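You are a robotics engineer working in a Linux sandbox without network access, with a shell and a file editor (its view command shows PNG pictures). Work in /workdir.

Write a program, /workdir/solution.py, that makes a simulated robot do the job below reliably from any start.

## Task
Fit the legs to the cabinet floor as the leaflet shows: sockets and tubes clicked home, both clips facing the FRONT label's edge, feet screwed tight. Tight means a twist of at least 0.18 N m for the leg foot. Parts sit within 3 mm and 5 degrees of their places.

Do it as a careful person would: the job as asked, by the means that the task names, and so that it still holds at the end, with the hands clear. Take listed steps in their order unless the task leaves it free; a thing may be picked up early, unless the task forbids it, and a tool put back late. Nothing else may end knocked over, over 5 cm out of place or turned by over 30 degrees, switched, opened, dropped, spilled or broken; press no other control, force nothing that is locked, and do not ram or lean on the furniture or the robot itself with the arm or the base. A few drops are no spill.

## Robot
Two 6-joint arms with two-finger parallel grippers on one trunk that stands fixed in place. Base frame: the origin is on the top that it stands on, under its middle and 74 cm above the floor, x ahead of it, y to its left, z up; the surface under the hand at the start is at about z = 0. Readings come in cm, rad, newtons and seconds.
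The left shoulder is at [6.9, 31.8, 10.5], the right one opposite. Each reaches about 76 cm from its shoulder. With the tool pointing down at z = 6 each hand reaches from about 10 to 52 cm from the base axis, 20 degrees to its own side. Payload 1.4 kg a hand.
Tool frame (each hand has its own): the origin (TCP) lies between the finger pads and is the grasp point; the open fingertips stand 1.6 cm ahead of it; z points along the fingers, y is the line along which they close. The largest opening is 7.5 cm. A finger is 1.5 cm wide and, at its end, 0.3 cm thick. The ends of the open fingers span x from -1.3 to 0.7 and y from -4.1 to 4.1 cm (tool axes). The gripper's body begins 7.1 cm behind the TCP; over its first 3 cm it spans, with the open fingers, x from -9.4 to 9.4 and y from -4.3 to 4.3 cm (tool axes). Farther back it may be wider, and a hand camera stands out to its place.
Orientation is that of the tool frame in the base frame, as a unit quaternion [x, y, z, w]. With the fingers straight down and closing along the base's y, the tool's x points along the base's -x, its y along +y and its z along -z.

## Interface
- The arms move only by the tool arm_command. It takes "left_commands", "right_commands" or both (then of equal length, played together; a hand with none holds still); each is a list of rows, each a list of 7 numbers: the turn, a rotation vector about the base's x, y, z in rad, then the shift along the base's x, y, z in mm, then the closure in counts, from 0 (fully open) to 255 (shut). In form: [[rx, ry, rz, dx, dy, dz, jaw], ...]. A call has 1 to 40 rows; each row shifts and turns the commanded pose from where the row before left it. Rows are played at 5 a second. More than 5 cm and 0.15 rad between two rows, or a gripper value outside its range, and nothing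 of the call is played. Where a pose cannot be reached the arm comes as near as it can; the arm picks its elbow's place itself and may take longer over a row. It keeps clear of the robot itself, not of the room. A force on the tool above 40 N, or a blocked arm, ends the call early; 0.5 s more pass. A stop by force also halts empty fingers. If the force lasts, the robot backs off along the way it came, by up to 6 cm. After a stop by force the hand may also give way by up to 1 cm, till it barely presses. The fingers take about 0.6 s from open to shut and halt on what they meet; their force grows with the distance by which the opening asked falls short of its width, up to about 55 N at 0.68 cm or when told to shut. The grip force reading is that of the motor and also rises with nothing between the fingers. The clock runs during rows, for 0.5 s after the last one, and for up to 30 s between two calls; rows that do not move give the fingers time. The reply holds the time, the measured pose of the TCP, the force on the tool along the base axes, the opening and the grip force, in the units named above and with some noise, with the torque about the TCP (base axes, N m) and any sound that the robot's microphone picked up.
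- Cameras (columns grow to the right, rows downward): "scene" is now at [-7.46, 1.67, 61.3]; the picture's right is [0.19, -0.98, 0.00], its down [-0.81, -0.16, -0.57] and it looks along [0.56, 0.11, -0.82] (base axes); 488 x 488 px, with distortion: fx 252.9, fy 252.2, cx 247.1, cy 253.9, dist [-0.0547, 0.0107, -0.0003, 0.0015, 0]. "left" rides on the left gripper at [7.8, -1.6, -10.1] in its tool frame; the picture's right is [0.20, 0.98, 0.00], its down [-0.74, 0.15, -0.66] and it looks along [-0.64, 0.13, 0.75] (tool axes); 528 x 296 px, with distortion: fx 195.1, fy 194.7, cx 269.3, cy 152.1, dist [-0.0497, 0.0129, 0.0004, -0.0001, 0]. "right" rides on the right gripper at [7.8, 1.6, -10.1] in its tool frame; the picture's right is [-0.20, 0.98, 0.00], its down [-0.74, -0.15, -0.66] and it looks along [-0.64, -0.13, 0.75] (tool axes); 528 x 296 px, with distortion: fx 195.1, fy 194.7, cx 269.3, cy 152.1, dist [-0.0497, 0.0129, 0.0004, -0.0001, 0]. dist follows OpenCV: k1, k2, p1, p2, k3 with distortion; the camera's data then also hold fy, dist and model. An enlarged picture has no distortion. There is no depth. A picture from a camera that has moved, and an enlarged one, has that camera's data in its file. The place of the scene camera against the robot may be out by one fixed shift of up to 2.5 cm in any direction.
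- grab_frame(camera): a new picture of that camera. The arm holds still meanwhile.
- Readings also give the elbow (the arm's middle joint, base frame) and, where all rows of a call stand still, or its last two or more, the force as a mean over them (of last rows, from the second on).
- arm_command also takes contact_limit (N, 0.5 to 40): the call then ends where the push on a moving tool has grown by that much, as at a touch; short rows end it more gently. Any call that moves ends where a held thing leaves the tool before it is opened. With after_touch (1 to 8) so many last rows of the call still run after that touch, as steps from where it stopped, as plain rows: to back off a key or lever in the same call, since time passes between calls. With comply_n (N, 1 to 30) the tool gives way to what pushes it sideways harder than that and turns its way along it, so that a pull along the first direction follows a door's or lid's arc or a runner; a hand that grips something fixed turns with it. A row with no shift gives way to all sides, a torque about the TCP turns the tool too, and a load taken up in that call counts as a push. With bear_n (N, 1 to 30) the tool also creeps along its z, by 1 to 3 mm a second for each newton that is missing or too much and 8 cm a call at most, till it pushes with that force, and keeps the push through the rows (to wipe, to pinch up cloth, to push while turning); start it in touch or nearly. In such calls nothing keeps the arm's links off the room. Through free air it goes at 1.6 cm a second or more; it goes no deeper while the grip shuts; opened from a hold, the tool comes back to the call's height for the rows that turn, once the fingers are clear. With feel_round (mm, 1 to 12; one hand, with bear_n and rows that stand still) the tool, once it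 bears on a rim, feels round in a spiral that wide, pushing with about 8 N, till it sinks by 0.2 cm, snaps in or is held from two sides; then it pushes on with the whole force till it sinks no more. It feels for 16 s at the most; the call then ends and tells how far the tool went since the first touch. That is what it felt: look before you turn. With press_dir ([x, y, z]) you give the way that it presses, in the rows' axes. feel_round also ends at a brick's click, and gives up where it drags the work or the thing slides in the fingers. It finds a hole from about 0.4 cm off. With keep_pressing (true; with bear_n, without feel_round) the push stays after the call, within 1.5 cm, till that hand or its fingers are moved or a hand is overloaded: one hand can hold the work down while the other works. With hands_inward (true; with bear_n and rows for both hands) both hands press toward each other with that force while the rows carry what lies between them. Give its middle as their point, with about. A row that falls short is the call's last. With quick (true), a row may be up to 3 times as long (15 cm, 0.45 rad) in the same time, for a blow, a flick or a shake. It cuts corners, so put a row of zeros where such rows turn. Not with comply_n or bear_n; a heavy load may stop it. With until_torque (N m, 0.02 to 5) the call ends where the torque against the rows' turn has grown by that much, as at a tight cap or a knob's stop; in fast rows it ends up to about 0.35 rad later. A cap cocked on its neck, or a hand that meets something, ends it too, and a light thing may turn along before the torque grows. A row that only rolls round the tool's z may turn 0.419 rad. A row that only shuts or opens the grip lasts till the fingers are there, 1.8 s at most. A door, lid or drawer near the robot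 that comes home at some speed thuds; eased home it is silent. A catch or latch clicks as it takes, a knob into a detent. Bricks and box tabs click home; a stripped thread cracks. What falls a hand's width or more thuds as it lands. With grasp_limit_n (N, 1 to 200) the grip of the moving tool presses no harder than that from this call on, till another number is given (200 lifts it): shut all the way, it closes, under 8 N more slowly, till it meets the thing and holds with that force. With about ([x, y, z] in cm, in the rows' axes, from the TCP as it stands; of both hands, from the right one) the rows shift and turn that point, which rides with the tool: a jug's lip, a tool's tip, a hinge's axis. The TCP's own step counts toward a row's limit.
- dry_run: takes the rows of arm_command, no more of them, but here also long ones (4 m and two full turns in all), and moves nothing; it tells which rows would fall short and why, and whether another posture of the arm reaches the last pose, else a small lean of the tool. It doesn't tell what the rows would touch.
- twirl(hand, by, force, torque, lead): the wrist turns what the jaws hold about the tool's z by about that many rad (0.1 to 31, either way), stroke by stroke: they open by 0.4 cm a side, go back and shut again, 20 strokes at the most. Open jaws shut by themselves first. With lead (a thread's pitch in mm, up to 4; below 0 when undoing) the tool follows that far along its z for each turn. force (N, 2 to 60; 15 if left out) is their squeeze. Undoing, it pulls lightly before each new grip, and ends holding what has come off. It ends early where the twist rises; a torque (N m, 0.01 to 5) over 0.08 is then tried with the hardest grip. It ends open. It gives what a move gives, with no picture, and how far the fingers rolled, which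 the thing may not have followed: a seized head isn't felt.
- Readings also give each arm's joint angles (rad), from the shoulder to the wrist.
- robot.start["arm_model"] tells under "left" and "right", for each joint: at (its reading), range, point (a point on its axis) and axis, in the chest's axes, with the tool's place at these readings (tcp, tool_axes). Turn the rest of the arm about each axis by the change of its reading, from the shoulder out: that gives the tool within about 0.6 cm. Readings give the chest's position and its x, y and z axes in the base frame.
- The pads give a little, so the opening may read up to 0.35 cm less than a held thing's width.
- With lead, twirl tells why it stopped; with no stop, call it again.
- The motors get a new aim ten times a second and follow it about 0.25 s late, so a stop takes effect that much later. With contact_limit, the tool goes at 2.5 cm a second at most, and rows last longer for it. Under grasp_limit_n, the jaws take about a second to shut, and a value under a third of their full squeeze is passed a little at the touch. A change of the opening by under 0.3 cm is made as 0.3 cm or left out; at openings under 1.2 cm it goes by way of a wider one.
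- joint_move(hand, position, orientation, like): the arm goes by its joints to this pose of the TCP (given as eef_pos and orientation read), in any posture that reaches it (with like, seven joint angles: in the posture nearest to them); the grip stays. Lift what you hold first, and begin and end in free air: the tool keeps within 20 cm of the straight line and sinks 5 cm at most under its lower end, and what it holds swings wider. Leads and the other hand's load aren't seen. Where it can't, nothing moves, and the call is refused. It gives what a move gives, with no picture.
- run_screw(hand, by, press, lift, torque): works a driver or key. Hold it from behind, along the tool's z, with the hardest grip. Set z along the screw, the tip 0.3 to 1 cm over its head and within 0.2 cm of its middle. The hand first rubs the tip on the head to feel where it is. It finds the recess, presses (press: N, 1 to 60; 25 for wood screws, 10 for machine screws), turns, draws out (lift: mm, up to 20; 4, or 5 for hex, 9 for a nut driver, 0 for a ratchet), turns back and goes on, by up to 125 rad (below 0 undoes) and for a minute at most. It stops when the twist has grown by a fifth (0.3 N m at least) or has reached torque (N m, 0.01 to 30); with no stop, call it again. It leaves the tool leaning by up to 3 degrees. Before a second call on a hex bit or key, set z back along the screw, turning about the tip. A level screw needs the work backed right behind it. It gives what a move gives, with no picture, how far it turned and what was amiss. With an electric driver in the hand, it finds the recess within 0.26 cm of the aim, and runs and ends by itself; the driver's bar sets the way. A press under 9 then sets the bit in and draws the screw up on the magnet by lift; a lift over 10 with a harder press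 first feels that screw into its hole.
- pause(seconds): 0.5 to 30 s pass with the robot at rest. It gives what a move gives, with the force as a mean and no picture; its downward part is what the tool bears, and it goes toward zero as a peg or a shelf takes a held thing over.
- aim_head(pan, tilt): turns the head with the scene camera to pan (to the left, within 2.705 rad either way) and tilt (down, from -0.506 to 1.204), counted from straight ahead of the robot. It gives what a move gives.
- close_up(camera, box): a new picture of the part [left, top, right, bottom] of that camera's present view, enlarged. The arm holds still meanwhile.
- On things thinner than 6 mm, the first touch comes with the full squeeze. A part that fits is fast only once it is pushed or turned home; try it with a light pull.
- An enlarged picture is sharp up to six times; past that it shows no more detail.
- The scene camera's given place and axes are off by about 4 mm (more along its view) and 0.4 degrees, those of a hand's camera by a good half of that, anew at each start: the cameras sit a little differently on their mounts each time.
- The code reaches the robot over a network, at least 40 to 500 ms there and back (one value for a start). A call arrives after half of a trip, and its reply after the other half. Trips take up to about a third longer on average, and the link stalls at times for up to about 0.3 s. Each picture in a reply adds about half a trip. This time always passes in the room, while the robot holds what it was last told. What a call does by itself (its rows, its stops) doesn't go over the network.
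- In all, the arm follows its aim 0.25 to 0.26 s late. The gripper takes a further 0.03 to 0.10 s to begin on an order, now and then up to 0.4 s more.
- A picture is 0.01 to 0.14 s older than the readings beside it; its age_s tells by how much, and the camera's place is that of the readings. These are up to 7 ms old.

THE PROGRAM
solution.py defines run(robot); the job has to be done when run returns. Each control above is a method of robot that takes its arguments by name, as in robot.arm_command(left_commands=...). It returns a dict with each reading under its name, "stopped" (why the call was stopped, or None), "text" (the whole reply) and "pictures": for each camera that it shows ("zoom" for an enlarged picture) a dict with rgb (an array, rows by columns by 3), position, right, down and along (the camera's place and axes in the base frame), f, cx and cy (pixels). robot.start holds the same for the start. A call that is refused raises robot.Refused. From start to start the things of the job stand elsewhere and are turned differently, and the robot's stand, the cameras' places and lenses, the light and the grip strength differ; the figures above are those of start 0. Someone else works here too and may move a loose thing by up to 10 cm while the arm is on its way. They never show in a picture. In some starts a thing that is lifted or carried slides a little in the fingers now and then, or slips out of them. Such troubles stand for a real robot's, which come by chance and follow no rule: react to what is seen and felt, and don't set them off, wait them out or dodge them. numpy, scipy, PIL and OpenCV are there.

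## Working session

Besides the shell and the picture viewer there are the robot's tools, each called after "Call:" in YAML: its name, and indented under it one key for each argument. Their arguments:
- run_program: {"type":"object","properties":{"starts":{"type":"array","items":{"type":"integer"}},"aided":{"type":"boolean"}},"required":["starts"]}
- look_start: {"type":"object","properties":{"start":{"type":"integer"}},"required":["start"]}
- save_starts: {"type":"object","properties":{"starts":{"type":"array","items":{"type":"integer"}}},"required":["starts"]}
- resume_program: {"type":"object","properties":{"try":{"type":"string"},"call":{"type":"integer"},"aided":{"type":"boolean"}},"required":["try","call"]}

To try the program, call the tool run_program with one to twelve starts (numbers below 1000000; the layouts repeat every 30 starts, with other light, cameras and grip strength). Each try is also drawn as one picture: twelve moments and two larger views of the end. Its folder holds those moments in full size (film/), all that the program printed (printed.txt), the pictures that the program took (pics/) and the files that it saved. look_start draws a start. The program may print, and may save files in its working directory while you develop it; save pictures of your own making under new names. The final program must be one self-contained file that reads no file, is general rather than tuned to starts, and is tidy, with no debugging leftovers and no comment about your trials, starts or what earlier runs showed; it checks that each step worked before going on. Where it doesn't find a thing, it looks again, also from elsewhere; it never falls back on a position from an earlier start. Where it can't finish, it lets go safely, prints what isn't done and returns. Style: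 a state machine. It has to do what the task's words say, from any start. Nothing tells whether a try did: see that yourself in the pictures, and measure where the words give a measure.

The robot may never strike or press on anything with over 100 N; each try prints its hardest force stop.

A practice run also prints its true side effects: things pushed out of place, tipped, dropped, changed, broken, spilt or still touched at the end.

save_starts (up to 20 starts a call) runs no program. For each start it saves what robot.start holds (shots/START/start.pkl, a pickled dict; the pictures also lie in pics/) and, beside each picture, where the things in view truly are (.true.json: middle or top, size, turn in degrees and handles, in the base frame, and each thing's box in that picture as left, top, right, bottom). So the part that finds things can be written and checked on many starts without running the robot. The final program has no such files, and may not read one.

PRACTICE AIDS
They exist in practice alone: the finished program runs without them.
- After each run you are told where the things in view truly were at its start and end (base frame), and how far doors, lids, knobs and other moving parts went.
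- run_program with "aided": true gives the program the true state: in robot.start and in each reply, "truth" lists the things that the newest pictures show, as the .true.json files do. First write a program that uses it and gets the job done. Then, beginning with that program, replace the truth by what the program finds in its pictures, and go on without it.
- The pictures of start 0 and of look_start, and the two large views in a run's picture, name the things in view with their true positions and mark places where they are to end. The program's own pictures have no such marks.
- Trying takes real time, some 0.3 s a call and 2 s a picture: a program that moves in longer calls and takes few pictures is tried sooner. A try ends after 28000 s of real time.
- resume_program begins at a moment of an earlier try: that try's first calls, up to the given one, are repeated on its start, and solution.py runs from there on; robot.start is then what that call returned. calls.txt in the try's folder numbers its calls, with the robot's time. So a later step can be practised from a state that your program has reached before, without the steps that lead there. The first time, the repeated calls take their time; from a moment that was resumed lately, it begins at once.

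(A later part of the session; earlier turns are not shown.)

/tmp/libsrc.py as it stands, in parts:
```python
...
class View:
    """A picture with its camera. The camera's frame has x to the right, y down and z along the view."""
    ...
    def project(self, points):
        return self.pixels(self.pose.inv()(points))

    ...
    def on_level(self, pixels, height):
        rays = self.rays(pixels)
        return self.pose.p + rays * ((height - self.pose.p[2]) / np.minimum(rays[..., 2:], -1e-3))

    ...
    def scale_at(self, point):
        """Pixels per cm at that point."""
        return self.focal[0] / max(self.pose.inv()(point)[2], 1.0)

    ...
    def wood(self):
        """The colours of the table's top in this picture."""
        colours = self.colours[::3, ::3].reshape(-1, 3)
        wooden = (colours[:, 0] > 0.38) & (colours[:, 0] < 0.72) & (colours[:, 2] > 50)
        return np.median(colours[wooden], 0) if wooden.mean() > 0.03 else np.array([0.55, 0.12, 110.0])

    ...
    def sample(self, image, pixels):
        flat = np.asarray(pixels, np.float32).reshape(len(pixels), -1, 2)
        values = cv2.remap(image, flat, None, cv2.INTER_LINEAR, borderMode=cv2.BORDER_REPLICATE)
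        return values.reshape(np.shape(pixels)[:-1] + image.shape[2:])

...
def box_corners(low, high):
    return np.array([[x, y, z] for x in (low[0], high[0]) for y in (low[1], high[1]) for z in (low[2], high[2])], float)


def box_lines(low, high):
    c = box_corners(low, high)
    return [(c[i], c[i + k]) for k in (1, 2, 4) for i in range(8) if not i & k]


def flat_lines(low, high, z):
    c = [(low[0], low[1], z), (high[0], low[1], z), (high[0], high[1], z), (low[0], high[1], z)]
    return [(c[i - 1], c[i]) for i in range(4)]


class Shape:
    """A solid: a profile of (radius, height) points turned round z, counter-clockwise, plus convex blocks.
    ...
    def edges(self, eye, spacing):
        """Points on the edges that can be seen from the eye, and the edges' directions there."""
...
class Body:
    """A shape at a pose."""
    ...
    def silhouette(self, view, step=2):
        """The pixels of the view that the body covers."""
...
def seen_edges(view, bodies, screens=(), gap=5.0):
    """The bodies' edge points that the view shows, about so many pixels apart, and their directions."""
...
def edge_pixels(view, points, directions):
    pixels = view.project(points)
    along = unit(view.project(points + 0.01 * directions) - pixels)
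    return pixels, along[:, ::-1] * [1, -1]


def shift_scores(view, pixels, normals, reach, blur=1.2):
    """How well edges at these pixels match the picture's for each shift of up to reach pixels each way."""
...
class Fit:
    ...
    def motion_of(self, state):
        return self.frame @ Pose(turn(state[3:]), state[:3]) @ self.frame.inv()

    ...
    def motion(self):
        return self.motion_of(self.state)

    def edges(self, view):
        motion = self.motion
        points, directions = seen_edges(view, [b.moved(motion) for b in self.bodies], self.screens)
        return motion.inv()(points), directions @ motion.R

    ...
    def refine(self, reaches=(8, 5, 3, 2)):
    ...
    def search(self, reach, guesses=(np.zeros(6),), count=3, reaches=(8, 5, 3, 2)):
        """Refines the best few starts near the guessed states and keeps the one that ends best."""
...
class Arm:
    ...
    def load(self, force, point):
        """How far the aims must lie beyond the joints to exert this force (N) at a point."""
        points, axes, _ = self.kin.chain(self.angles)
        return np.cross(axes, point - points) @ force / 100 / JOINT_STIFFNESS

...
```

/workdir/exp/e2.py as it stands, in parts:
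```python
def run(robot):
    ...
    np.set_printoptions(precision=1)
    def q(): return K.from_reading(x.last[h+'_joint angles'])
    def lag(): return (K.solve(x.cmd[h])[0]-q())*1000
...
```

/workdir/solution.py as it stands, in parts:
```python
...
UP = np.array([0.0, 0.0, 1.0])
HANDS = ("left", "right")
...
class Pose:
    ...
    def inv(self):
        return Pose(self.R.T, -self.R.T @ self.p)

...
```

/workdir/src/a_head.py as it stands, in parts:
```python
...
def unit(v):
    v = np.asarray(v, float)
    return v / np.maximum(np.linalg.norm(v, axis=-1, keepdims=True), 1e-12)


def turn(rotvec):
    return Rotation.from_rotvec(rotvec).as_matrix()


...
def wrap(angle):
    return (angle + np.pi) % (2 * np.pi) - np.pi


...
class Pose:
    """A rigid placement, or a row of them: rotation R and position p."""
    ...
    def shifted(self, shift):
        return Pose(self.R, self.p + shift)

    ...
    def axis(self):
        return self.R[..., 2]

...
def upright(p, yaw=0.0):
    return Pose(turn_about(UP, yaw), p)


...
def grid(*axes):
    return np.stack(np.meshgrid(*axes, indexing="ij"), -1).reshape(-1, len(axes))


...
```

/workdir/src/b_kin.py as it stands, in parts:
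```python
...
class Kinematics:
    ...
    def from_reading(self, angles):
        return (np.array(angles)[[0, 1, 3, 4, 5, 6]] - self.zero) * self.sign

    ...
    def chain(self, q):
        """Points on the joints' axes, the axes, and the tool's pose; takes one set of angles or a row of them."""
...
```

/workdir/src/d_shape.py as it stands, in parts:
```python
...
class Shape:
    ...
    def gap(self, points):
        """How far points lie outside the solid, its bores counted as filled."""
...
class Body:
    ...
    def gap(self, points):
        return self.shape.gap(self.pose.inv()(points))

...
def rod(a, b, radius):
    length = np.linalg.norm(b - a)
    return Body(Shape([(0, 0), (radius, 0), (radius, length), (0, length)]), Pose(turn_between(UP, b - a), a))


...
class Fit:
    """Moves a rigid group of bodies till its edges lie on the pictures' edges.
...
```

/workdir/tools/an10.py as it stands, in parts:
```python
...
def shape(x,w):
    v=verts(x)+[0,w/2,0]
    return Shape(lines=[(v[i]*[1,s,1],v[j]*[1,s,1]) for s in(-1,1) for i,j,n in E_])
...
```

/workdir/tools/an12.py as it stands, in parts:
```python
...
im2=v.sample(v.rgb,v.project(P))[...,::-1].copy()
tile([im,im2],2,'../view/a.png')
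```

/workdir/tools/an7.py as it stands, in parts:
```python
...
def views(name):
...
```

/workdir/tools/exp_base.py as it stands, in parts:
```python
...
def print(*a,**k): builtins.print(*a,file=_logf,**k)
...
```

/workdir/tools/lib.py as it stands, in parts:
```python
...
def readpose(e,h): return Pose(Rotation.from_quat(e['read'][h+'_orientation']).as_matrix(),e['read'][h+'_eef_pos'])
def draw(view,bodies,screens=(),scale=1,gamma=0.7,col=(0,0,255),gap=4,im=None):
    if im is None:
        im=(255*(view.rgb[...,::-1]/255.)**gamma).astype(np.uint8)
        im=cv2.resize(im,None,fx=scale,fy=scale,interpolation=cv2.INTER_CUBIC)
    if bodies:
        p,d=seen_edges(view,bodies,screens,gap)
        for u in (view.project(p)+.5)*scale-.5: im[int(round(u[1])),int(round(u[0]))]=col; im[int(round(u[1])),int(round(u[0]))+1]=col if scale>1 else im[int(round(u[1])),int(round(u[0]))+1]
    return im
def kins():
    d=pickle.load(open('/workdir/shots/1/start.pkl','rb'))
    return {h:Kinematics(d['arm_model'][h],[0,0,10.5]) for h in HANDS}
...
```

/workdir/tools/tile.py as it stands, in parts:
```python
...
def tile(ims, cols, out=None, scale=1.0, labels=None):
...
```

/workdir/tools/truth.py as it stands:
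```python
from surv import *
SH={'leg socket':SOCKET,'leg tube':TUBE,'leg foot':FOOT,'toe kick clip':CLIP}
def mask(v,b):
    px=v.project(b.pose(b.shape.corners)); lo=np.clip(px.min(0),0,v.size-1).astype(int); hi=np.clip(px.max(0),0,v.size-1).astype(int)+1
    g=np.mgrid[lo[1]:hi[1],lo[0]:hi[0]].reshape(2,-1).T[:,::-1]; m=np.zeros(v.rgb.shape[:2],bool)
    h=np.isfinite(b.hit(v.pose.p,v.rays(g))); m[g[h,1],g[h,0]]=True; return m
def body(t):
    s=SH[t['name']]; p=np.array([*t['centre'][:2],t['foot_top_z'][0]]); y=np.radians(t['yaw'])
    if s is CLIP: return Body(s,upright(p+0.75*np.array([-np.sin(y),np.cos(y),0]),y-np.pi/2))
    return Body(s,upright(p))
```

View /workdir/view/a.png

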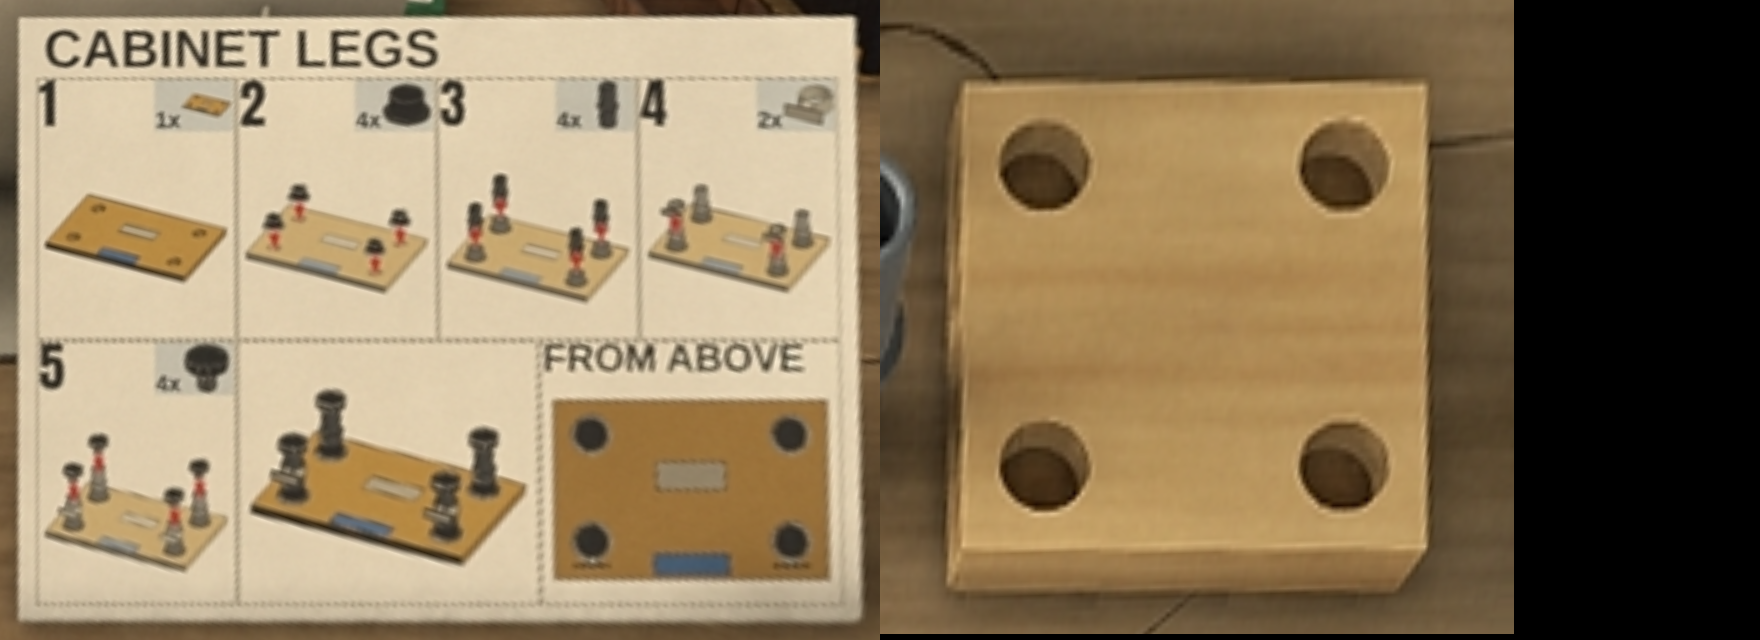

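```bash
cd /workdir && cat > src/e_parts.py <<'EOF'

# ---------------------------------------------------------------- the things of the job

BOARD_TOP = 2.0
HOLES = np.array([[8.0, 14.5, 0], [-7.5, 14.5, 0], [8.0, -14.5, 0], [-7.5, -14.5, 0]])
FRONT_LABEL = ((-12.3, -5.5), (-9.3, 5.5))
BOARD = Shape(blocks=[box_corners((-13, -20, -1.8), (13, 20, 0))],
              lines=box_lines((-13, -20, -1.8), (13, 20, 0)) + flat_lines((0, -5), (4, 5), 0.03) + flat_lines(*FRONT_LABEL, 0.03),
              circles=[(hole, 1.77) for hole in HOLES])
BOARD_PRINT = Shape(blocks=[box_corners((-14.3, -21.3, -2), (14.3, 21.3, -1.7)), box_corners((-0.3, -5.3, 0), (4.3, 5.3, 0.05)),
                            box_corners((-12.6, -5.8, 0), (-9, 5.8, 0.05))])

HOLDER_TOP, HOLDER_HOLE_FLOOR = 2.2, 1.0
HOLDER_HOLES = grid([-4.5, 4.5], [-4.5, 4.5], [0.0])
HOLDER = Shape(blocks=[box_corners((-7, -7, -HOLDER_TOP), (7, 7, 0))], lines=flat_lines((-7, -7), (7, 7), 0),
               circles=[(hole, 1.36) for hole in HOLDER_HOLES])

SHEET = Pose(turn(LEFT * (0.5 - np.pi / 2)), UP * 0.2)
LEAFLET = Shape(blocks=[np.vstack([SHEET(grid([0, 30.1], [-21, 21], [0])), grid([0, 19.3], [-21, 21], [0])])],
                lines=SHEET(np.array(flat_lines((0, -21), (30.1, 21), 0.02) + flat_lines((2.05, -19.4), (10.95, -5.7), 0.02))))

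PLATE, NECK = ((3.3, -2.6, 0), (3.7, 2.6, 1.8)), ((2.1, -0.7, 0.3), (3.3, 0.7, 1.5))


class Kind:
    """A kind of part. Its frame stands on its axis at its lower end.
    tone: its brightness against the table's. grips: (height, width) where it can be taken, the best first.
    rests: the turns, in degrees, that bring it into its other resting postures.
    home: its height over the board when fitted. depth: how far it goes in. loose: how much of that is left to push or screw."""

    def __init__(self, name, shape, legs, tone, grips, rests, home, depth, loose):
        self.name, self.shape, self.legs, self.tone, self.grips = name, shape, legs, tone, grips
        self.home, self.depth, self.loose, self.round = home, depth, loose, not shape.blocks
        self.postures = [self.resting(turn(np.radians(rest))) for rest in [(0, 0, 0), *rests]]

    def resting(self, R):
        middle = R @ (UP * self.shape.middle[2])
        return Pose(R, [-middle[0], -middle[1], -(self.shape.corners @ R[2]).min()])

    def has_yaw(self, pose):
        return not self.round or abs(pose.axis[2]) < 0.99


SOCKET = Kind("socket", Shape([(0, 0), (1.5, 0), (1.7, 0.2), (1.7, 0.9), (2.9, 0.9), (2.9, 1.2), (2.15, 1.2), (2.15, 3.7),
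                               (1.93, 3.7), (1.75, 3.52), (1.75, 1.2), (0, 1.2)]),
              legs=(0, 1, 2, 3), tone=(0.15, 0.62), grips=((3.15, 4.3), (1.05, 5.8)), rests=((0, 106.7, 0), (0, 180, 0)),
              home=-0.9, depth=0.9, loose=0.25)
TUBE = Kind("tube", Shape([(0, 0), (1.5, 0), (1.7, 0.2), (1.7, 4.0), (2.1, 4.0), (2.1, 4.4), (1.7, 4.4), (1.7, 8.65),
                           (1.55, 8.8), (1.36, 8.8), (1.22, 8.65), (1.22, 3.0), (0, 3.0)]),
            legs=(0, 1, 2, 3), tone=(0.55, 1.25), grips=((6.5, 3.4), (2.0, 3.4)), rests=((0, 84, 0), (0, 180, 0)),
            home=0.35, depth=2.45, loose=0.25)
CLIP = Kind("clip", Shape([(1.9, 0), (2.19, 0), (2.19, 1.8), (1.9, 1.8), (1.75, 1.65), (1.75, 0.15)],
                          [box_corners(*PLATE), box_corners(*NECK)], box_lines(*PLATE) + box_lines(*NECK)[8:]),
            legs=(1, 3), tone=(0.9, 2.6), grips=((2.0, 4.38), (0.9, 4.38)), rests=((0, 90, 0), (89.9, 5.3, -5.3)),
            home=4.75, depth=4.4, loose=0.0)
FOOT = Kind("foot", Shape([(0, 0), (0.88, 0), (1.19, 0.31), (1.19, 2.6), (1.65, 2.6), (1.65, 3.1), (2.6, 3.1), (2.6, 4.5),
                           (2.5, 4.6), (2.0, 4.6), (2.0, 4.45), (0, 4.45)]),
            legs=(0, 1, 2, 3), tone=(0.25, 0.85), grips=((3.9, 5.2), (2.7, 5.2)), rests=((0, 63.2, 0), (0, 180, 0)),
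            home=6.55, depth=2.6, loose=0.9)
KINDS = (SOCKET, TUBE, CLIP, FOOT)


class Part(Body):
    """A part that is not fitted yet, and how well it matched the picture that showed it."""

    def __init__(self, kind, pose, score=0.0):
        super().__init__(kind.shape, pose)
        self.kind, self.score = kind, score


class Seat:
    """The place of one part on one leg. Its state is "empty", "loose" or "fast"."""

    def __init__(self, kind, leg):
        self.kind, self.leg, self.state = kind, leg, "empty"
        self.home = upright(HOLES[leg] + UP * kind.home, np.pi)

    @property
    def pose(self):
        """Where its part is or is to be put, in the board's frame."""
        return self.home.shifted(UP * self.kind.loose * (self.state != "fast"))

    def __str__(self):
        x, y = HOLES[self.leg, :2]
        return f"the {'front' if x < 0 else 'back'} {'left' if y > 0 else 'right'} {self.kind.name}"


class World:
    """What is known to be on the table."""

    def __init__(self):
        self.board = self.leaflet = self.holder = None
        self.parts = []
        self.seats = [Seat(kind, leg) for kind in KINDS for leg in kind.legs]

    def assembly(self, without=None):
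        """The board with all that sits in its seats."""
        filled = [seat for seat in self.seats if seat.state != "empty" and seat is not without]
        return [Body(BOARD, self.board)] + [Body(seat.kind.shape, self.board @ seat.pose) for seat in filled]

    def furniture(self):
        return [Body(shape, pose) for shape, pose in ((LEAFLET, self.leaflet), (HOLDER, self.holder)) if pose]

    def bodies(self, without=None):
        return self.assembly(without) + self.furniture() + [part for part in self.parts if part is not without]

    def missing(self, kind):
        """How many parts of a kind are still needed and have not been seen."""
        needed = sum(seat.kind is kind and seat.state == "empty" for seat in self.seats)
        return needed - sum(part.kind is kind for part in self.parts)

    def level(self, point):
        """The height of what a part would rest on at that place."""
        if (np.abs(self.board.inv()(point)[:2]) < (13, 20)).all():
            return BOARD_TOP
        if self.holder and (np.abs(self.holder.inv()(point)[:2]) < 7).all():
            in_hole = np.linalg.norm((self.holder(HOLDER_HOLES) - point)[:, :2], axis=1).min() < 1.6
            return HOLDER_HOLE_FLOOR if in_hole else HOLDER_TOP
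        return 0.0

    def move(self, motion):
        self.board, self.leaflet, self.holder = (pose and motion @ pose for pose in (self.board, self.leaflet, self.holder))
        for part in self.parts:
            part.pose = motion @ part.pose


# ---------------------------------------------------------------- the robot's own shape

FINGER = np.array([[0.75, 0, 1.65], [0.75, 0.35, 1.65], [-0.3, 0, 1.5], [-0.3, 0.35, 1.5], [-5.5, 0, -4], [-5.5, 2.6, -5.5],
                   [0.75, 2.7, -4.6], [0.75, 2.7, -7.2], [0.75, 0, -7.2], [-5.5, 0, -7.2]])
ARM_PLATE = Shape(blocks=[box_corners((-4.2, -10.5, -10.5), (4.2, 10.5, -10))])
POLE = [rod(np.zeros(3), UP * 3, 6.0), rod(np.zeros(3), UP * 50, 2.8), rod(np.array([-6, 0, 48.0]), np.array([-6, 0, 70.0]), 10)]


def gripper_shape(width, margin=0.0):
    grown = FINGER + margin * np.sign(FINGER - [0, 0.2, 0])
    fingers = [(grown + [0, width / 2, 0]) * [1, side, 1] for side in (-1, 1)]
    return Shape(blocks=fingers + [box_corners((-9.4, -4.3, -11), (0.8 + margin, 4.3, -6.2 + margin))])


def arm_base(kin):
    return [Body(ARM_PLATE, upright(kin.base)), rod(kin.base * [1, 1, 0], kin.base + UP * 3, 4.8)]


def arm_links(kin, q):
    (_, shoulder, elbow, knuckle, wrist, _), _, tool = kin.chain(q)
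    return [rod(shoulder, elbow, 4.3), rod(elbow - unit(knuckle - elbow) * 4, knuckle, 5.5), rod(knuckle, wrist, 4.5),
            rod(wrist - tool.axis * 3, wrist + tool.axis * 10, 5.0)]
EOF
cat > src/h_find.py <<'EOF'

# ---------------------------------------------------------------- finding things in pictures

WORK_AREA = np.array([[-6.0, -95.0], [70.0, 95.0]])
MAP_SCALE = 3.0
PART_SCALE = 8.0


def resized(view, factor):
    rgb = cv2.resize(view.rgb, None, fx=factor, fy=factor, interpolation=cv2.INTER_AREA if factor < 1 else cv2.INTER_CUBIC)
    (f, fy), (cx, cy) = view.focal * factor, (view.centre + 0.5) * factor - 0.5
    right, down, along = view.pose.R.T
    return View(dict(rgb=rgb, right=right, down=down, along=along, position=view.pose.p, f=f, fy=fy, cx=cx, cy=cy, dist=view.dist))


def map_of(views, level):
    """The work area at one level as if seen from far above, pieced together from the views."""
    (near, right), (far, left) = WORK_AREA
    xs, ys = np.arange(far, near, -1 / MAP_SCALE), np.arange(left, right, -1 / MAP_SCALE)
    points = grid(xs, ys, [level]).reshape(len(xs), -1, 3)
    best = np.argmax([unit(points - view.pose.p) @ view.pose.axis for view in views], 0)
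    rgb = np.choose(best[..., None], [view.sample(view.rgb, view.project(points)) for view in views])
    return View(dict(rgb=rgb, right=-LEFT, down=-AHEAD, along=-UP, position=UP * (level + 1e4), f=1e4 * MAP_SCALE,
                     cx=left * MAP_SCALE, cy=far * MAP_SCALE))


def flat_slack(shift, yaw, height=0.0, tilt=0.0):
    return [shift, shift, height, tilt, tilt, yaw]


def guess_board(chart):
    """The board's rough pose, from its yellow face and the blue FRONT label on it."""
    warmth, greenness, _ = np.moveaxis(chart.colours - chart.wood, 2, 0)
    patches, count = ndimage.label(ndimage.binary_opening(warmth + 1.5 * greenness > 0.35, iterations=2))
    label, guesses = grid(*np.linspace(*FRONT_LABEL, 8).T, [0]), []
    for patch in 1 + np.nonzero(np.bincount(patches.ravel())[1:] > 450 * MAP_SCALE ** 2)[0]:
        outline = chart.on_level(np.argwhere(patches == patch)[:, ::-1], BOARD_TOP)
        middle, sides, angle = cv2.minAreaRect(outline[:, :2].astype(np.float32))
        if np.abs(np.sort(sides) - (26, 40)).max() < 5:
            yaw = math.radians(angle + 90 * (sides[0] > sides[1]))
            guesses += [upright([*middle, BOARD_TOP], yaw + flip) for flip in (0, np.pi)]
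    blueness = [np.mean(chart.sample(warmth, chart.project(guess(label))) < -0.75) for guess in guesses]
    return guesses[np.argmax(blueness)] if guesses and max(blueness) > 0.15 else None


def best_placed(view, shape, poses, reach, slack, screens=(), count=4):
    """Tries the shape near each of the poses and returns the pose that matches best, with its match."""
    starts = []
    for pose in poses:
        fit = Fit([view], [Body(shape, pose)], pose, slack, screens)
        starts += [(score, fit.motion_of(state) @ pose) for score, state in fit.starts(view, reach, 2)]
    fits = [Fit([view], [Body(shape, pose)], pose, slack, screens).refine() for _, pose in sorted(starts, key=lambda s: -s[0])[:count]]
    best = max(fits, key=lambda fit: fit.match, default=None)
    return (best.motion @ best.frame, best.match) if best else (None, 0.0)


def find_holder(views):
    middle = [*WORK_AREA.mean(0), HOLDER_TOP]
    poses = [upright(middle, yaw) for yaw in np.radians(np.arange(0, 90, 5))]
    pose, match = best_placed(map_of(views, HOLDER_TOP), HOLDER, poses, WORK_AREA[1, 1] * MAP_SCALE, flat_slack(200, 0.05), count=6)
    return pose if match > 0.35 else None


def find_leaflet(view, board):
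    poses = [upright([x, board.p[1] + y, 0], yaw) for x, y, yaw in grid([42, 52, 62], [-15, -5, 5, 15], np.arange(-0.21, 0.22, 0.07))]
    pose, match = best_placed(view, LEAFLET, poses, 9 * view.scale_at(poses[0].p), flat_slack(30, 0.05))
    return pose if match > 0.5 else None


class PartFinder:
    """Explains the patches of a picture that are grey, not wooden, by parts in their resting postures."""

    def __init__(self, view, world, screens, around):
        factor = PART_SCALE / view.scale_at(around)
        self.sharp, self.view = view, resized(view, min(factor, 1.5))
        self.world, self.screens = world, list(screens)
        warmth, greenness, brightness = np.moveaxis(self.view.colours, 2, 0)
        self.tone = brightness / self.view.wood[2]
        self.grey = (warmth < self.view.wood[0] - 0.19) & (warmth > -0.3) & (np.abs(greenness) < 0.25)
        self.hidden = np.zeros_like(self.grey)
        for screen in self.screens:
            if screen.shape not in (BOARD, HOLDER):
                self.hidden |= screen.silhouette(self.view, 4)
        printed = Body(BOARD_PRINT, world.board).silhouette(self.view) & ~self.on_board_face()
        self.open = self.grey & ~self.hidden & ~printed & ~self.wide_patches() & self.in_work_area()

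    def ground(self, level):
        width, height = self.view.size
        return self.view.on_level(grid(np.arange(height), np.arange(width))[:, ::-1], level).reshape(height, width, 3)

    def on_board_face(self):
        x, y, _ = np.moveaxis(self.world.board.inv()(self.ground(BOARD_TOP)), 2, 0)
        return (np.abs(x) < 12.7) & (np.abs(y) < 19.7) & ((np.abs(y) > 5.8) | (x > 4.3) | (np.abs(x + 4.65) < 4.35))

    def in_work_area(self):
        ground = self.ground(3.0)[..., :2]
        return ((ground > WORK_AREA[0]) & (ground < WORK_AREA[1])).all(2)

    def wide_patches(self):
        """Pale areas that are too wide for a part."""
        disc = cv2.getStructuringElement(cv2.MORPH_ELLIPSE, (int(7 * PART_SCALE) | 1,) * 2)
        pale = (self.grey & (self.tone > 1.1)).astype(np.uint8)
        return ndimage.binary_dilation(cv2.morphologyEx(pale, cv2.MORPH_OPEN, disc), iterations=4) & (self.tone > 1.0)

    def claim(self, part):
        covered = part.silhouette(self.view)
        self.screens.append(part)
        self.hidden |= covered
        self.open &= ~ndimage.binary_dilation(covered, iterations=4)

    def find(self, kinds, limit=25):
        found = []
        for _ in range(limit):
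            density = cv2.GaussianBlur(self.open.astype(np.float32), (0, 0), 1.1 * PART_SCALE)
            row, column = np.unravel_index(np.argmax(density), density.shape)
            if density[row, column] < 0.42:
                break
            part = self.explain(np.array([column, row]), kinds)
            if part:
                found.append(part)
                self.claim(part)
            self.open &= np.hypot(*(np.indices(density.shape) - np.array([row, column])[:, None, None])) > 1.5 * PART_SCALE
        return found

    def explain(self, seed, kinds):
        """The part that best accounts for the patch round this pixel, if any does."""
        near = tuple(slice(max(0, c - 8), c + 9) for c in seed[::-1])
        tones = self.tone[near][self.open[near]]
        kinds = [kind for kind in kinds if np.mean((tones > kind.tone[0]) & (tones < kind.tone[1])) > 0.15] if len(tones) else []
        best = None
        for rank in range(3):
            starts = [start for kind in kinds for start in self.starts(kind, kind.postures[rank], seed)]
            for _, part in sorted(starts, key=lambda start: -start[0])[:3]:
                self.polish(part)
                if part.score > (best.score + 0.03 if best else 0.4):
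                    best = part
            if best and best.score > 0.72:
                break
        return best

    def starts(self, kind, posture, seed):
        height = posture(kind.shape.middle)[2]
        level = self.world.level(self.view.on_level(seed, height + BOARD_TOP))
        spot = self.view.on_level(seed, height + level) - UP * height
        reach = int(0.8 * kind.shape.radius * self.view.scale_at(spot))
        starts = []
        for yaw in np.arange(0, 6.2, np.pi / 10) if kind.has_yaw(posture) else [0.0]:
            part = Part(kind, upright(spot, yaw) @ posture)
            points, directions = seen_edges(self.view, [part], gap=3.0)
            if len(points) >= 25:
                scores = shift_scores(self.view, *edge_pixels(self.view, points, directions), reach, 1.5)
                row, column = np.unravel_index(np.argmax(scores), scores.shape)
                pixel = seed + np.array([column, row]) - reach
                base = self.view.on_level(pixel, height + self.world.level(self.view.on_level(pixel, height + level))) - UP * height
                starts.append((scores[row, column], Part(kind, upright(base, yaw) @ posture)))
        return sorted(starts, key=lambda start: -start[0])[:2]

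    def polish(self, part):
        """Fits the part closely and scores it by its edges and by how much of its outline has its colour."""
        slack = flat_slack(1.5, 0.2 if part.kind.has_yaw(part.pose) else 0, 0.25)
        fit = Fit([self.view], [part], Pose(None, part.middle), slack, self.screens).refine((6, 4, 3, 2))
        part.pose = fit.motion @ part.pose
        covered = part.silhouette(self.view, 1)
        inside = ndimage.binary_erosion(covered, iterations=2) & ~self.hidden
        whole = len(part.shape.edges(part.pose.inv()(self.view.pose.p), 0.3)[0])
        shown = len(seen_edges(self.view, [part], self.screens, 0.3 * self.view.scale_at(part.middle))[0])
        crowded = any(screen.gap(part.corners).min() < -1.3 for screen in self.screens)
        if crowded or shown < 0.45 * whole or inside.sum() < 20:
            return
        low, high = part.kind.tone
        right_tone = low < np.median(self.tone[inside]) < high
        part.score = right_tone * fit.match * self.grey[inside].mean() ** 2 * min(1.0, shown / whole + 0.15)
EOF
cd tools && sed -i "s/SH={'leg socket':SOCKET,'leg tube':TUBE,'leg foot':FOOT,'toe kick clip':CLIP}/SH={'leg socket':SOCKET.shape,'leg tube':TUBE.shape,'leg foot':FOOT.shape,'toe kick clip':CLIP.shape}/; s/if s is CLIP:/if s is CLIP.shape:/" truth.py && cat > tfind.py <<'EOF'
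from truth import *
K=kins(); NM={'leg socket':SOCKET,'leg tube':TUBE,'leg foot':FOOT,'toe kick clip':CLIP}
starts=[int(a) for a in sys.argv[1:]] or (0,2,3,10,12,15,17,18)
for s in starts:
    V,T,board,f=load(s); W=World(); t0=time.time()
    wides=[v for t,v,e in V if t=='wide']; raw=[View(e['pic']) for t,v,e in V if t=='wide']
    g=guess_board(map_of(raw,2.)); t1=time.time(); W.board=board
    W.holder=find_holder(wides); t2=time.time(); W.leaflet=find_leaflet(V[1][1],board); t3=time.time()
    print(s,'board',g and (g.p,round(g.yaw,3)),'holder',W.holder and (W.holder.p-board.p,round(W.holder.yaw,2)),'leaflet',W.leaflet and (W.leaflet.p-board.p,round(W.leaflet.yaw,3)),'%.1f %.1f %.1f'%(t1-t0,t2-t1,t3-t2))
    ims=[]; allp=[]
    for tag,v,e in V:
        if tag!='tile': continue
        robot=POLE[:2]+[b for h in HANDS for b in arm_base(K[h])+arm_links(K[h],K[h].from_reading(e['read'][h+'_joint angles']))]+[Body(gripper_shape(7.5,.5),readpose(e,h)) for h in HANDS]
        t0=time.time(); F=PartFinder(v,W,W.assembly()+W.furniture()+robot,v.on_level(v.size/2,0)); op=F.open.copy(); parts=F.find(KINDS)
        im=draw(v,parts); o=cv2.resize(op.astype(np.uint8),im.shape[1::-1],interpolation=0)>0; im[o,1]=np.minimum(255,im[o,1].astype(int)+40); ims.append(im)
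        out=[]
        for p in parts:
            t=min([t for t in T if t['name'] in NM],key=lambda t:np.linalg.norm(p.middle-t['centre'])); d=np.linalg.norm(p.middle-t['centre']); tilt=np.degrees(np.arccos(p.pose.axis[2]))
            ok=NM[t['name']] is p.kind and d<1.3 and abs(tilt-t['tilt'])<10
            if ok and p.kind is CLIP: ok=abs(wrap(p.pose.yaw-np.radians(t['yaw']-90)))<.2
            if ok: t['seen']=max(t.get('seen',0),p.score)
            out.append('%s%s %.2f/%.1f'%('' if ok else '**',p.kind.name,p.score,d)+('' if ok else ' %s tilt %d'%(p.middle.round(),tilt)))
        print('   %.1fs'%(time.time()-t0),', '.join(out))
    print('  missed',[(t['name'],t['centre'],t['tilt']) for t in T if t['name'] in NM and 'seen' not in t])
    tile(ims,4,'../view/a.png',0.9)
EOF
python3 tfind.py
```

```text
0 board (array([33.692, 21.776,  2.   ]), 0.011) holder (array([  2.654, -39.257,   0.2  ]), 1.56) leaflet (array([18.261, -0.407, -2.   ]), 0.033) 0.1 0.9 0.5
   0.9s foot 0.67/0.1
   0.7s foot 0.62/0.1, foot 0.68/0.1
   6.8s socket 0.63/0.1, socket 0.70/0.2, socket 0.53/0.2, clip 0.84/0.1
   1.8s socket 0.42/0.1, socket 0.68/0.1, socket 0.58/0.2, clip 0.84/0.0, clip 0.86/0.0
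   3.0s foot 0.65/0.2, foot 0.62/0.1
   4.3s tube 0.73/0.2, tube 0.70/0.1, foot 0.64/0.2, foot 0.69/0.1, foot 0.67/0.2, **clip 0.48/59.6 [ 59. -83.   3.] tilt 89
   4.7s 
   1.8s clip 0.83/0.1, clip 0.83/0.2, socket 0.56/0.2
  missed [('leg tube', [14.5, 5.3, 2.1], 84), ('leg socket', [27.1, 64.6, 1.9], 0), ('leg tube', [45.8, -4.8, 4.4], 0)]
2 board (array([ 32.667, -20.333,   2.   ]), 0.0) holder (array([  2.743, -39.695,   0.2  ]), -0.01) leaflet (array([17.625,  1.002, -2.   ]), -0.026) 0.1 0.9 0.4
   6.3s tube 0.76/0.1, tube 0.77/0.3, **tube 0.66/0.1 [ 50. -46.   4.] tilt 180, foot 0.62/0.1, tube 0.49/0.6
   5.3s tube 0.79/0.2, tube 0.78/0.1, tube 0.76/0.1, foot 0.65/0.2, foot 0.65/0.1, tube 0.54/0.7
   2.0s socket 0.69/0.2, socket 0.69/0.2, socket 0.62/0.2, socket 0.61/0.2, clip 0.78/0.2
   2.2s socket 0.64/0.2, socket 0.64/0.2, clip 0.83/0.2, clip 0.76/0.2
   4.0s tube 0.77/0.4
   2.6s tube 0.75/0.3, tube 0.78/0.3, tube 0.74/0.3, tube 0.42/0.7, foot 0.61/0.3, foot 0.47/0.3
   5.9s socket 0.65/0.4, **foot 0.44/0.5 [25.  9.  2.] tilt 63, socket 0.68/0.4, socket 0.60/0.3
   2.5s socket 0.65/0.4, clip 0.81/0.4, clip 0.79/0.4
  missed [('leg foot', [23.1, -70.6, 2.3], 0)]
3 board (array([ 31.333, -19.833,   2.   ]), -0.0) holder (array([  2.827, -39.25 ,   0.2  ]), -0.0) leaflet (array([18.866,  1.56 , -2.   ]), 0.03) 0.1 1.0 0.5
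   5.1s **socket 0.41/15.8 [ -2. -57.   3.] tilt 106, tube 0.75/0.3, foot 0.59/0.4, tube 0.79/0.3, tube 0.60/0.8, tube 0.65/0.3, foot 0.51/0.2
   3.4s tube 0.72/0.3, tube 0.80/0.3, tube 0.53/0.9, tube 0.68/0.2, foot 0.66/0.4, foot 0.63/0.4
   1.2s socket 0.62/0.3, socket 0.63/0.3, **clip 0.62/0.3 [45. 10.  1.] tilt 0/workdir/tools/tfind.py:18: RuntimeWarning: invalid value encountered in arccos
  t=min([t for t in T if t['name'] in NM],key=lambda t:np.linalg.norm(p.middle-t['centre'])); d=np.linalg.norm(p.middle-t['centre']); tilt=np.degrees(np.arccos(p.pose.axis[2]))
Traceback (most recent call last):
  File "/workdir/tools/tfind.py", line 22, in <module>
    out.append('%s%s %.2f/%.1f'%('' if ok else '**',p.kind.name,p.score,d)+('' if ok else ' %s tilt %d'%(p.middle.round(),tilt)))
                                                                                          ~~~~~~~~~~~~~^~~~~~~~~~~~~~~~~~~~~~~~
ValueError: cannot convert float NaN to integer
```

```bash
cd /workdir/tools && sed -i 's/np.arccos(p.pose.axis\[2\])/np.arccos(np.clip(p.pose.axis[2],-1,1))/' tfind.py && python3 tfind.py 2 >/dev/null
```

```text
(no output)
```

View /workdir/view/a.png

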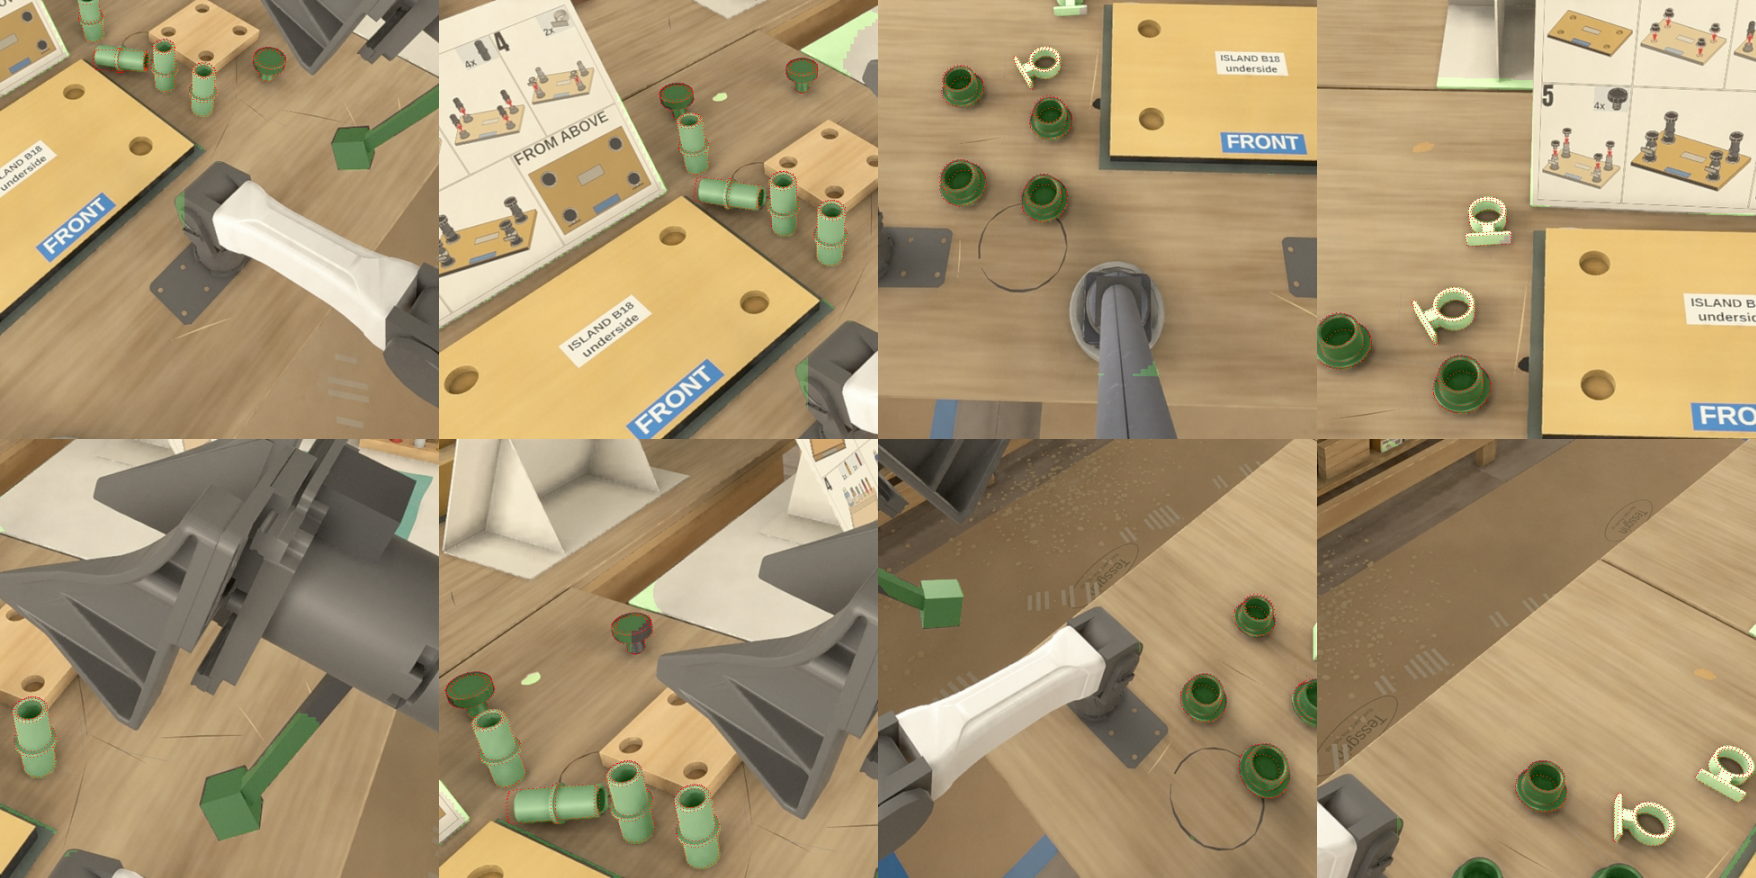

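```bash
cd /workdir/tools && cat > an12.py <<'EOF'
from truth import *
ims=[]
for s,k in ((2,1),(3,1),(10,1),(15,0)):
    V,T,board,f=load(s); v=[v for t,v,e in V if t=='tile'][k]
    t=[t for t in T if t['tilt']==84][0]; c=np.array(t['centre'])
    best=[]
    for yaw in np.arange(0,6.2,np.pi/10):
        p=Part(TUBE,upright([*c[:2],0],yaw)@TUBE.postures[1]); f=Fit([v],[p],Pose(None,p.middle),flat_slack(1,.2,.25)).search(10); best.append((f.match,yaw,f.motion@p.pose))
    best.sort(key=lambda b:-b[0]); print(t,[(round(m,2),round(np.degrees(y)),(P(TUBE.shape.middle)-c).round(1)) for m,y,P in best[:5]])
    u=v.project(c).astype(int)*4; im=draw(v,[Part(TUBE,best[0][2])],scale=4,gap=2); ims.append(im[max(0,u[1]-200):u[1]+200,max(0,u[0]-220):u[0]+220])
tile(ims,4,'../view/a.png')
EOF
python3 an12.py
```

```text
{'name': 'leg tube', 'centre': [40.0, -44.0, 2.1], 'size': [4.2, 4.2, 8.8], 'yaw': 26.0, 'tilt': 84, 'foot_top_z': [-0.4, 4.7]} [(0.73, 198, array([ 0. , -0.1,  0. ])), (0.58, 36, array([0.6, 0.3, 0.1])), (0.52, 216, array([-0.4,  0.7, -0. ])), (0.5, 54, array([0.5, 0.7, 0. ])), (0.49, 234, array([ 0.4, -0.3,  0.1]))]
{'name': 'leg tube', 'centre': [50.8, -45.9, 2.1], 'size': [4.2, 4.2, 8.8], 'yaw': 100.0, 'tilt': 84, 'foot_top_z': [-0.4, 4.7]} [(0.73, 270, array([ 0.1,  0.3, -0. ])), (0.73, 288, array([0.1, 0.3, 0. ])), (0.54, 108, array([-0.1,  0.8, -0. ])), (0.53, 126, array([-0.1,  0.9, -0. ])), (0.43, 162, array([ 0.4,  1.4, -0. ]))]
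{'name': 'leg tube', 'centre': [38.6, -34.2, 2.1], 'size': [4.2, 4.2, 8.8], 'yaw': 164.0, 'tilt': 84, 'foot_top_z': [-0.4, 4.7]} [(0.74, 342, array([ 0., -0.,  0.])), (0.57, 162, array([-0.8,  0.3,  0. ])), (0.5, 0, array([-0. , -0.3,  0. ])), (0.48, 180, array([-0.8,  0.6, -0. ])), (0.46, 144, array([-1.1,  0.1, -0. ]))]
{'name': 'leg tube', 'centre': [24.0, -46.9, 2.1], 'size': [4.2, 4.2, 8.8], 'yaw': -33.0, 'tilt': 84, 'foot_top_z': [-0.4, 4.7]} [(0.77, 162, array([0.2, 0.3, 0. ])), (0.77, 144, array([0.2, 0.3, 0. ])), (0.63, 324, array([ 0.8, -0.1,  0.1])), (0.62, 342, array([ 0.8, -0.1,  0.1])), (0.42, 126, array([-0.8, -0.8,  0. ]))]
```

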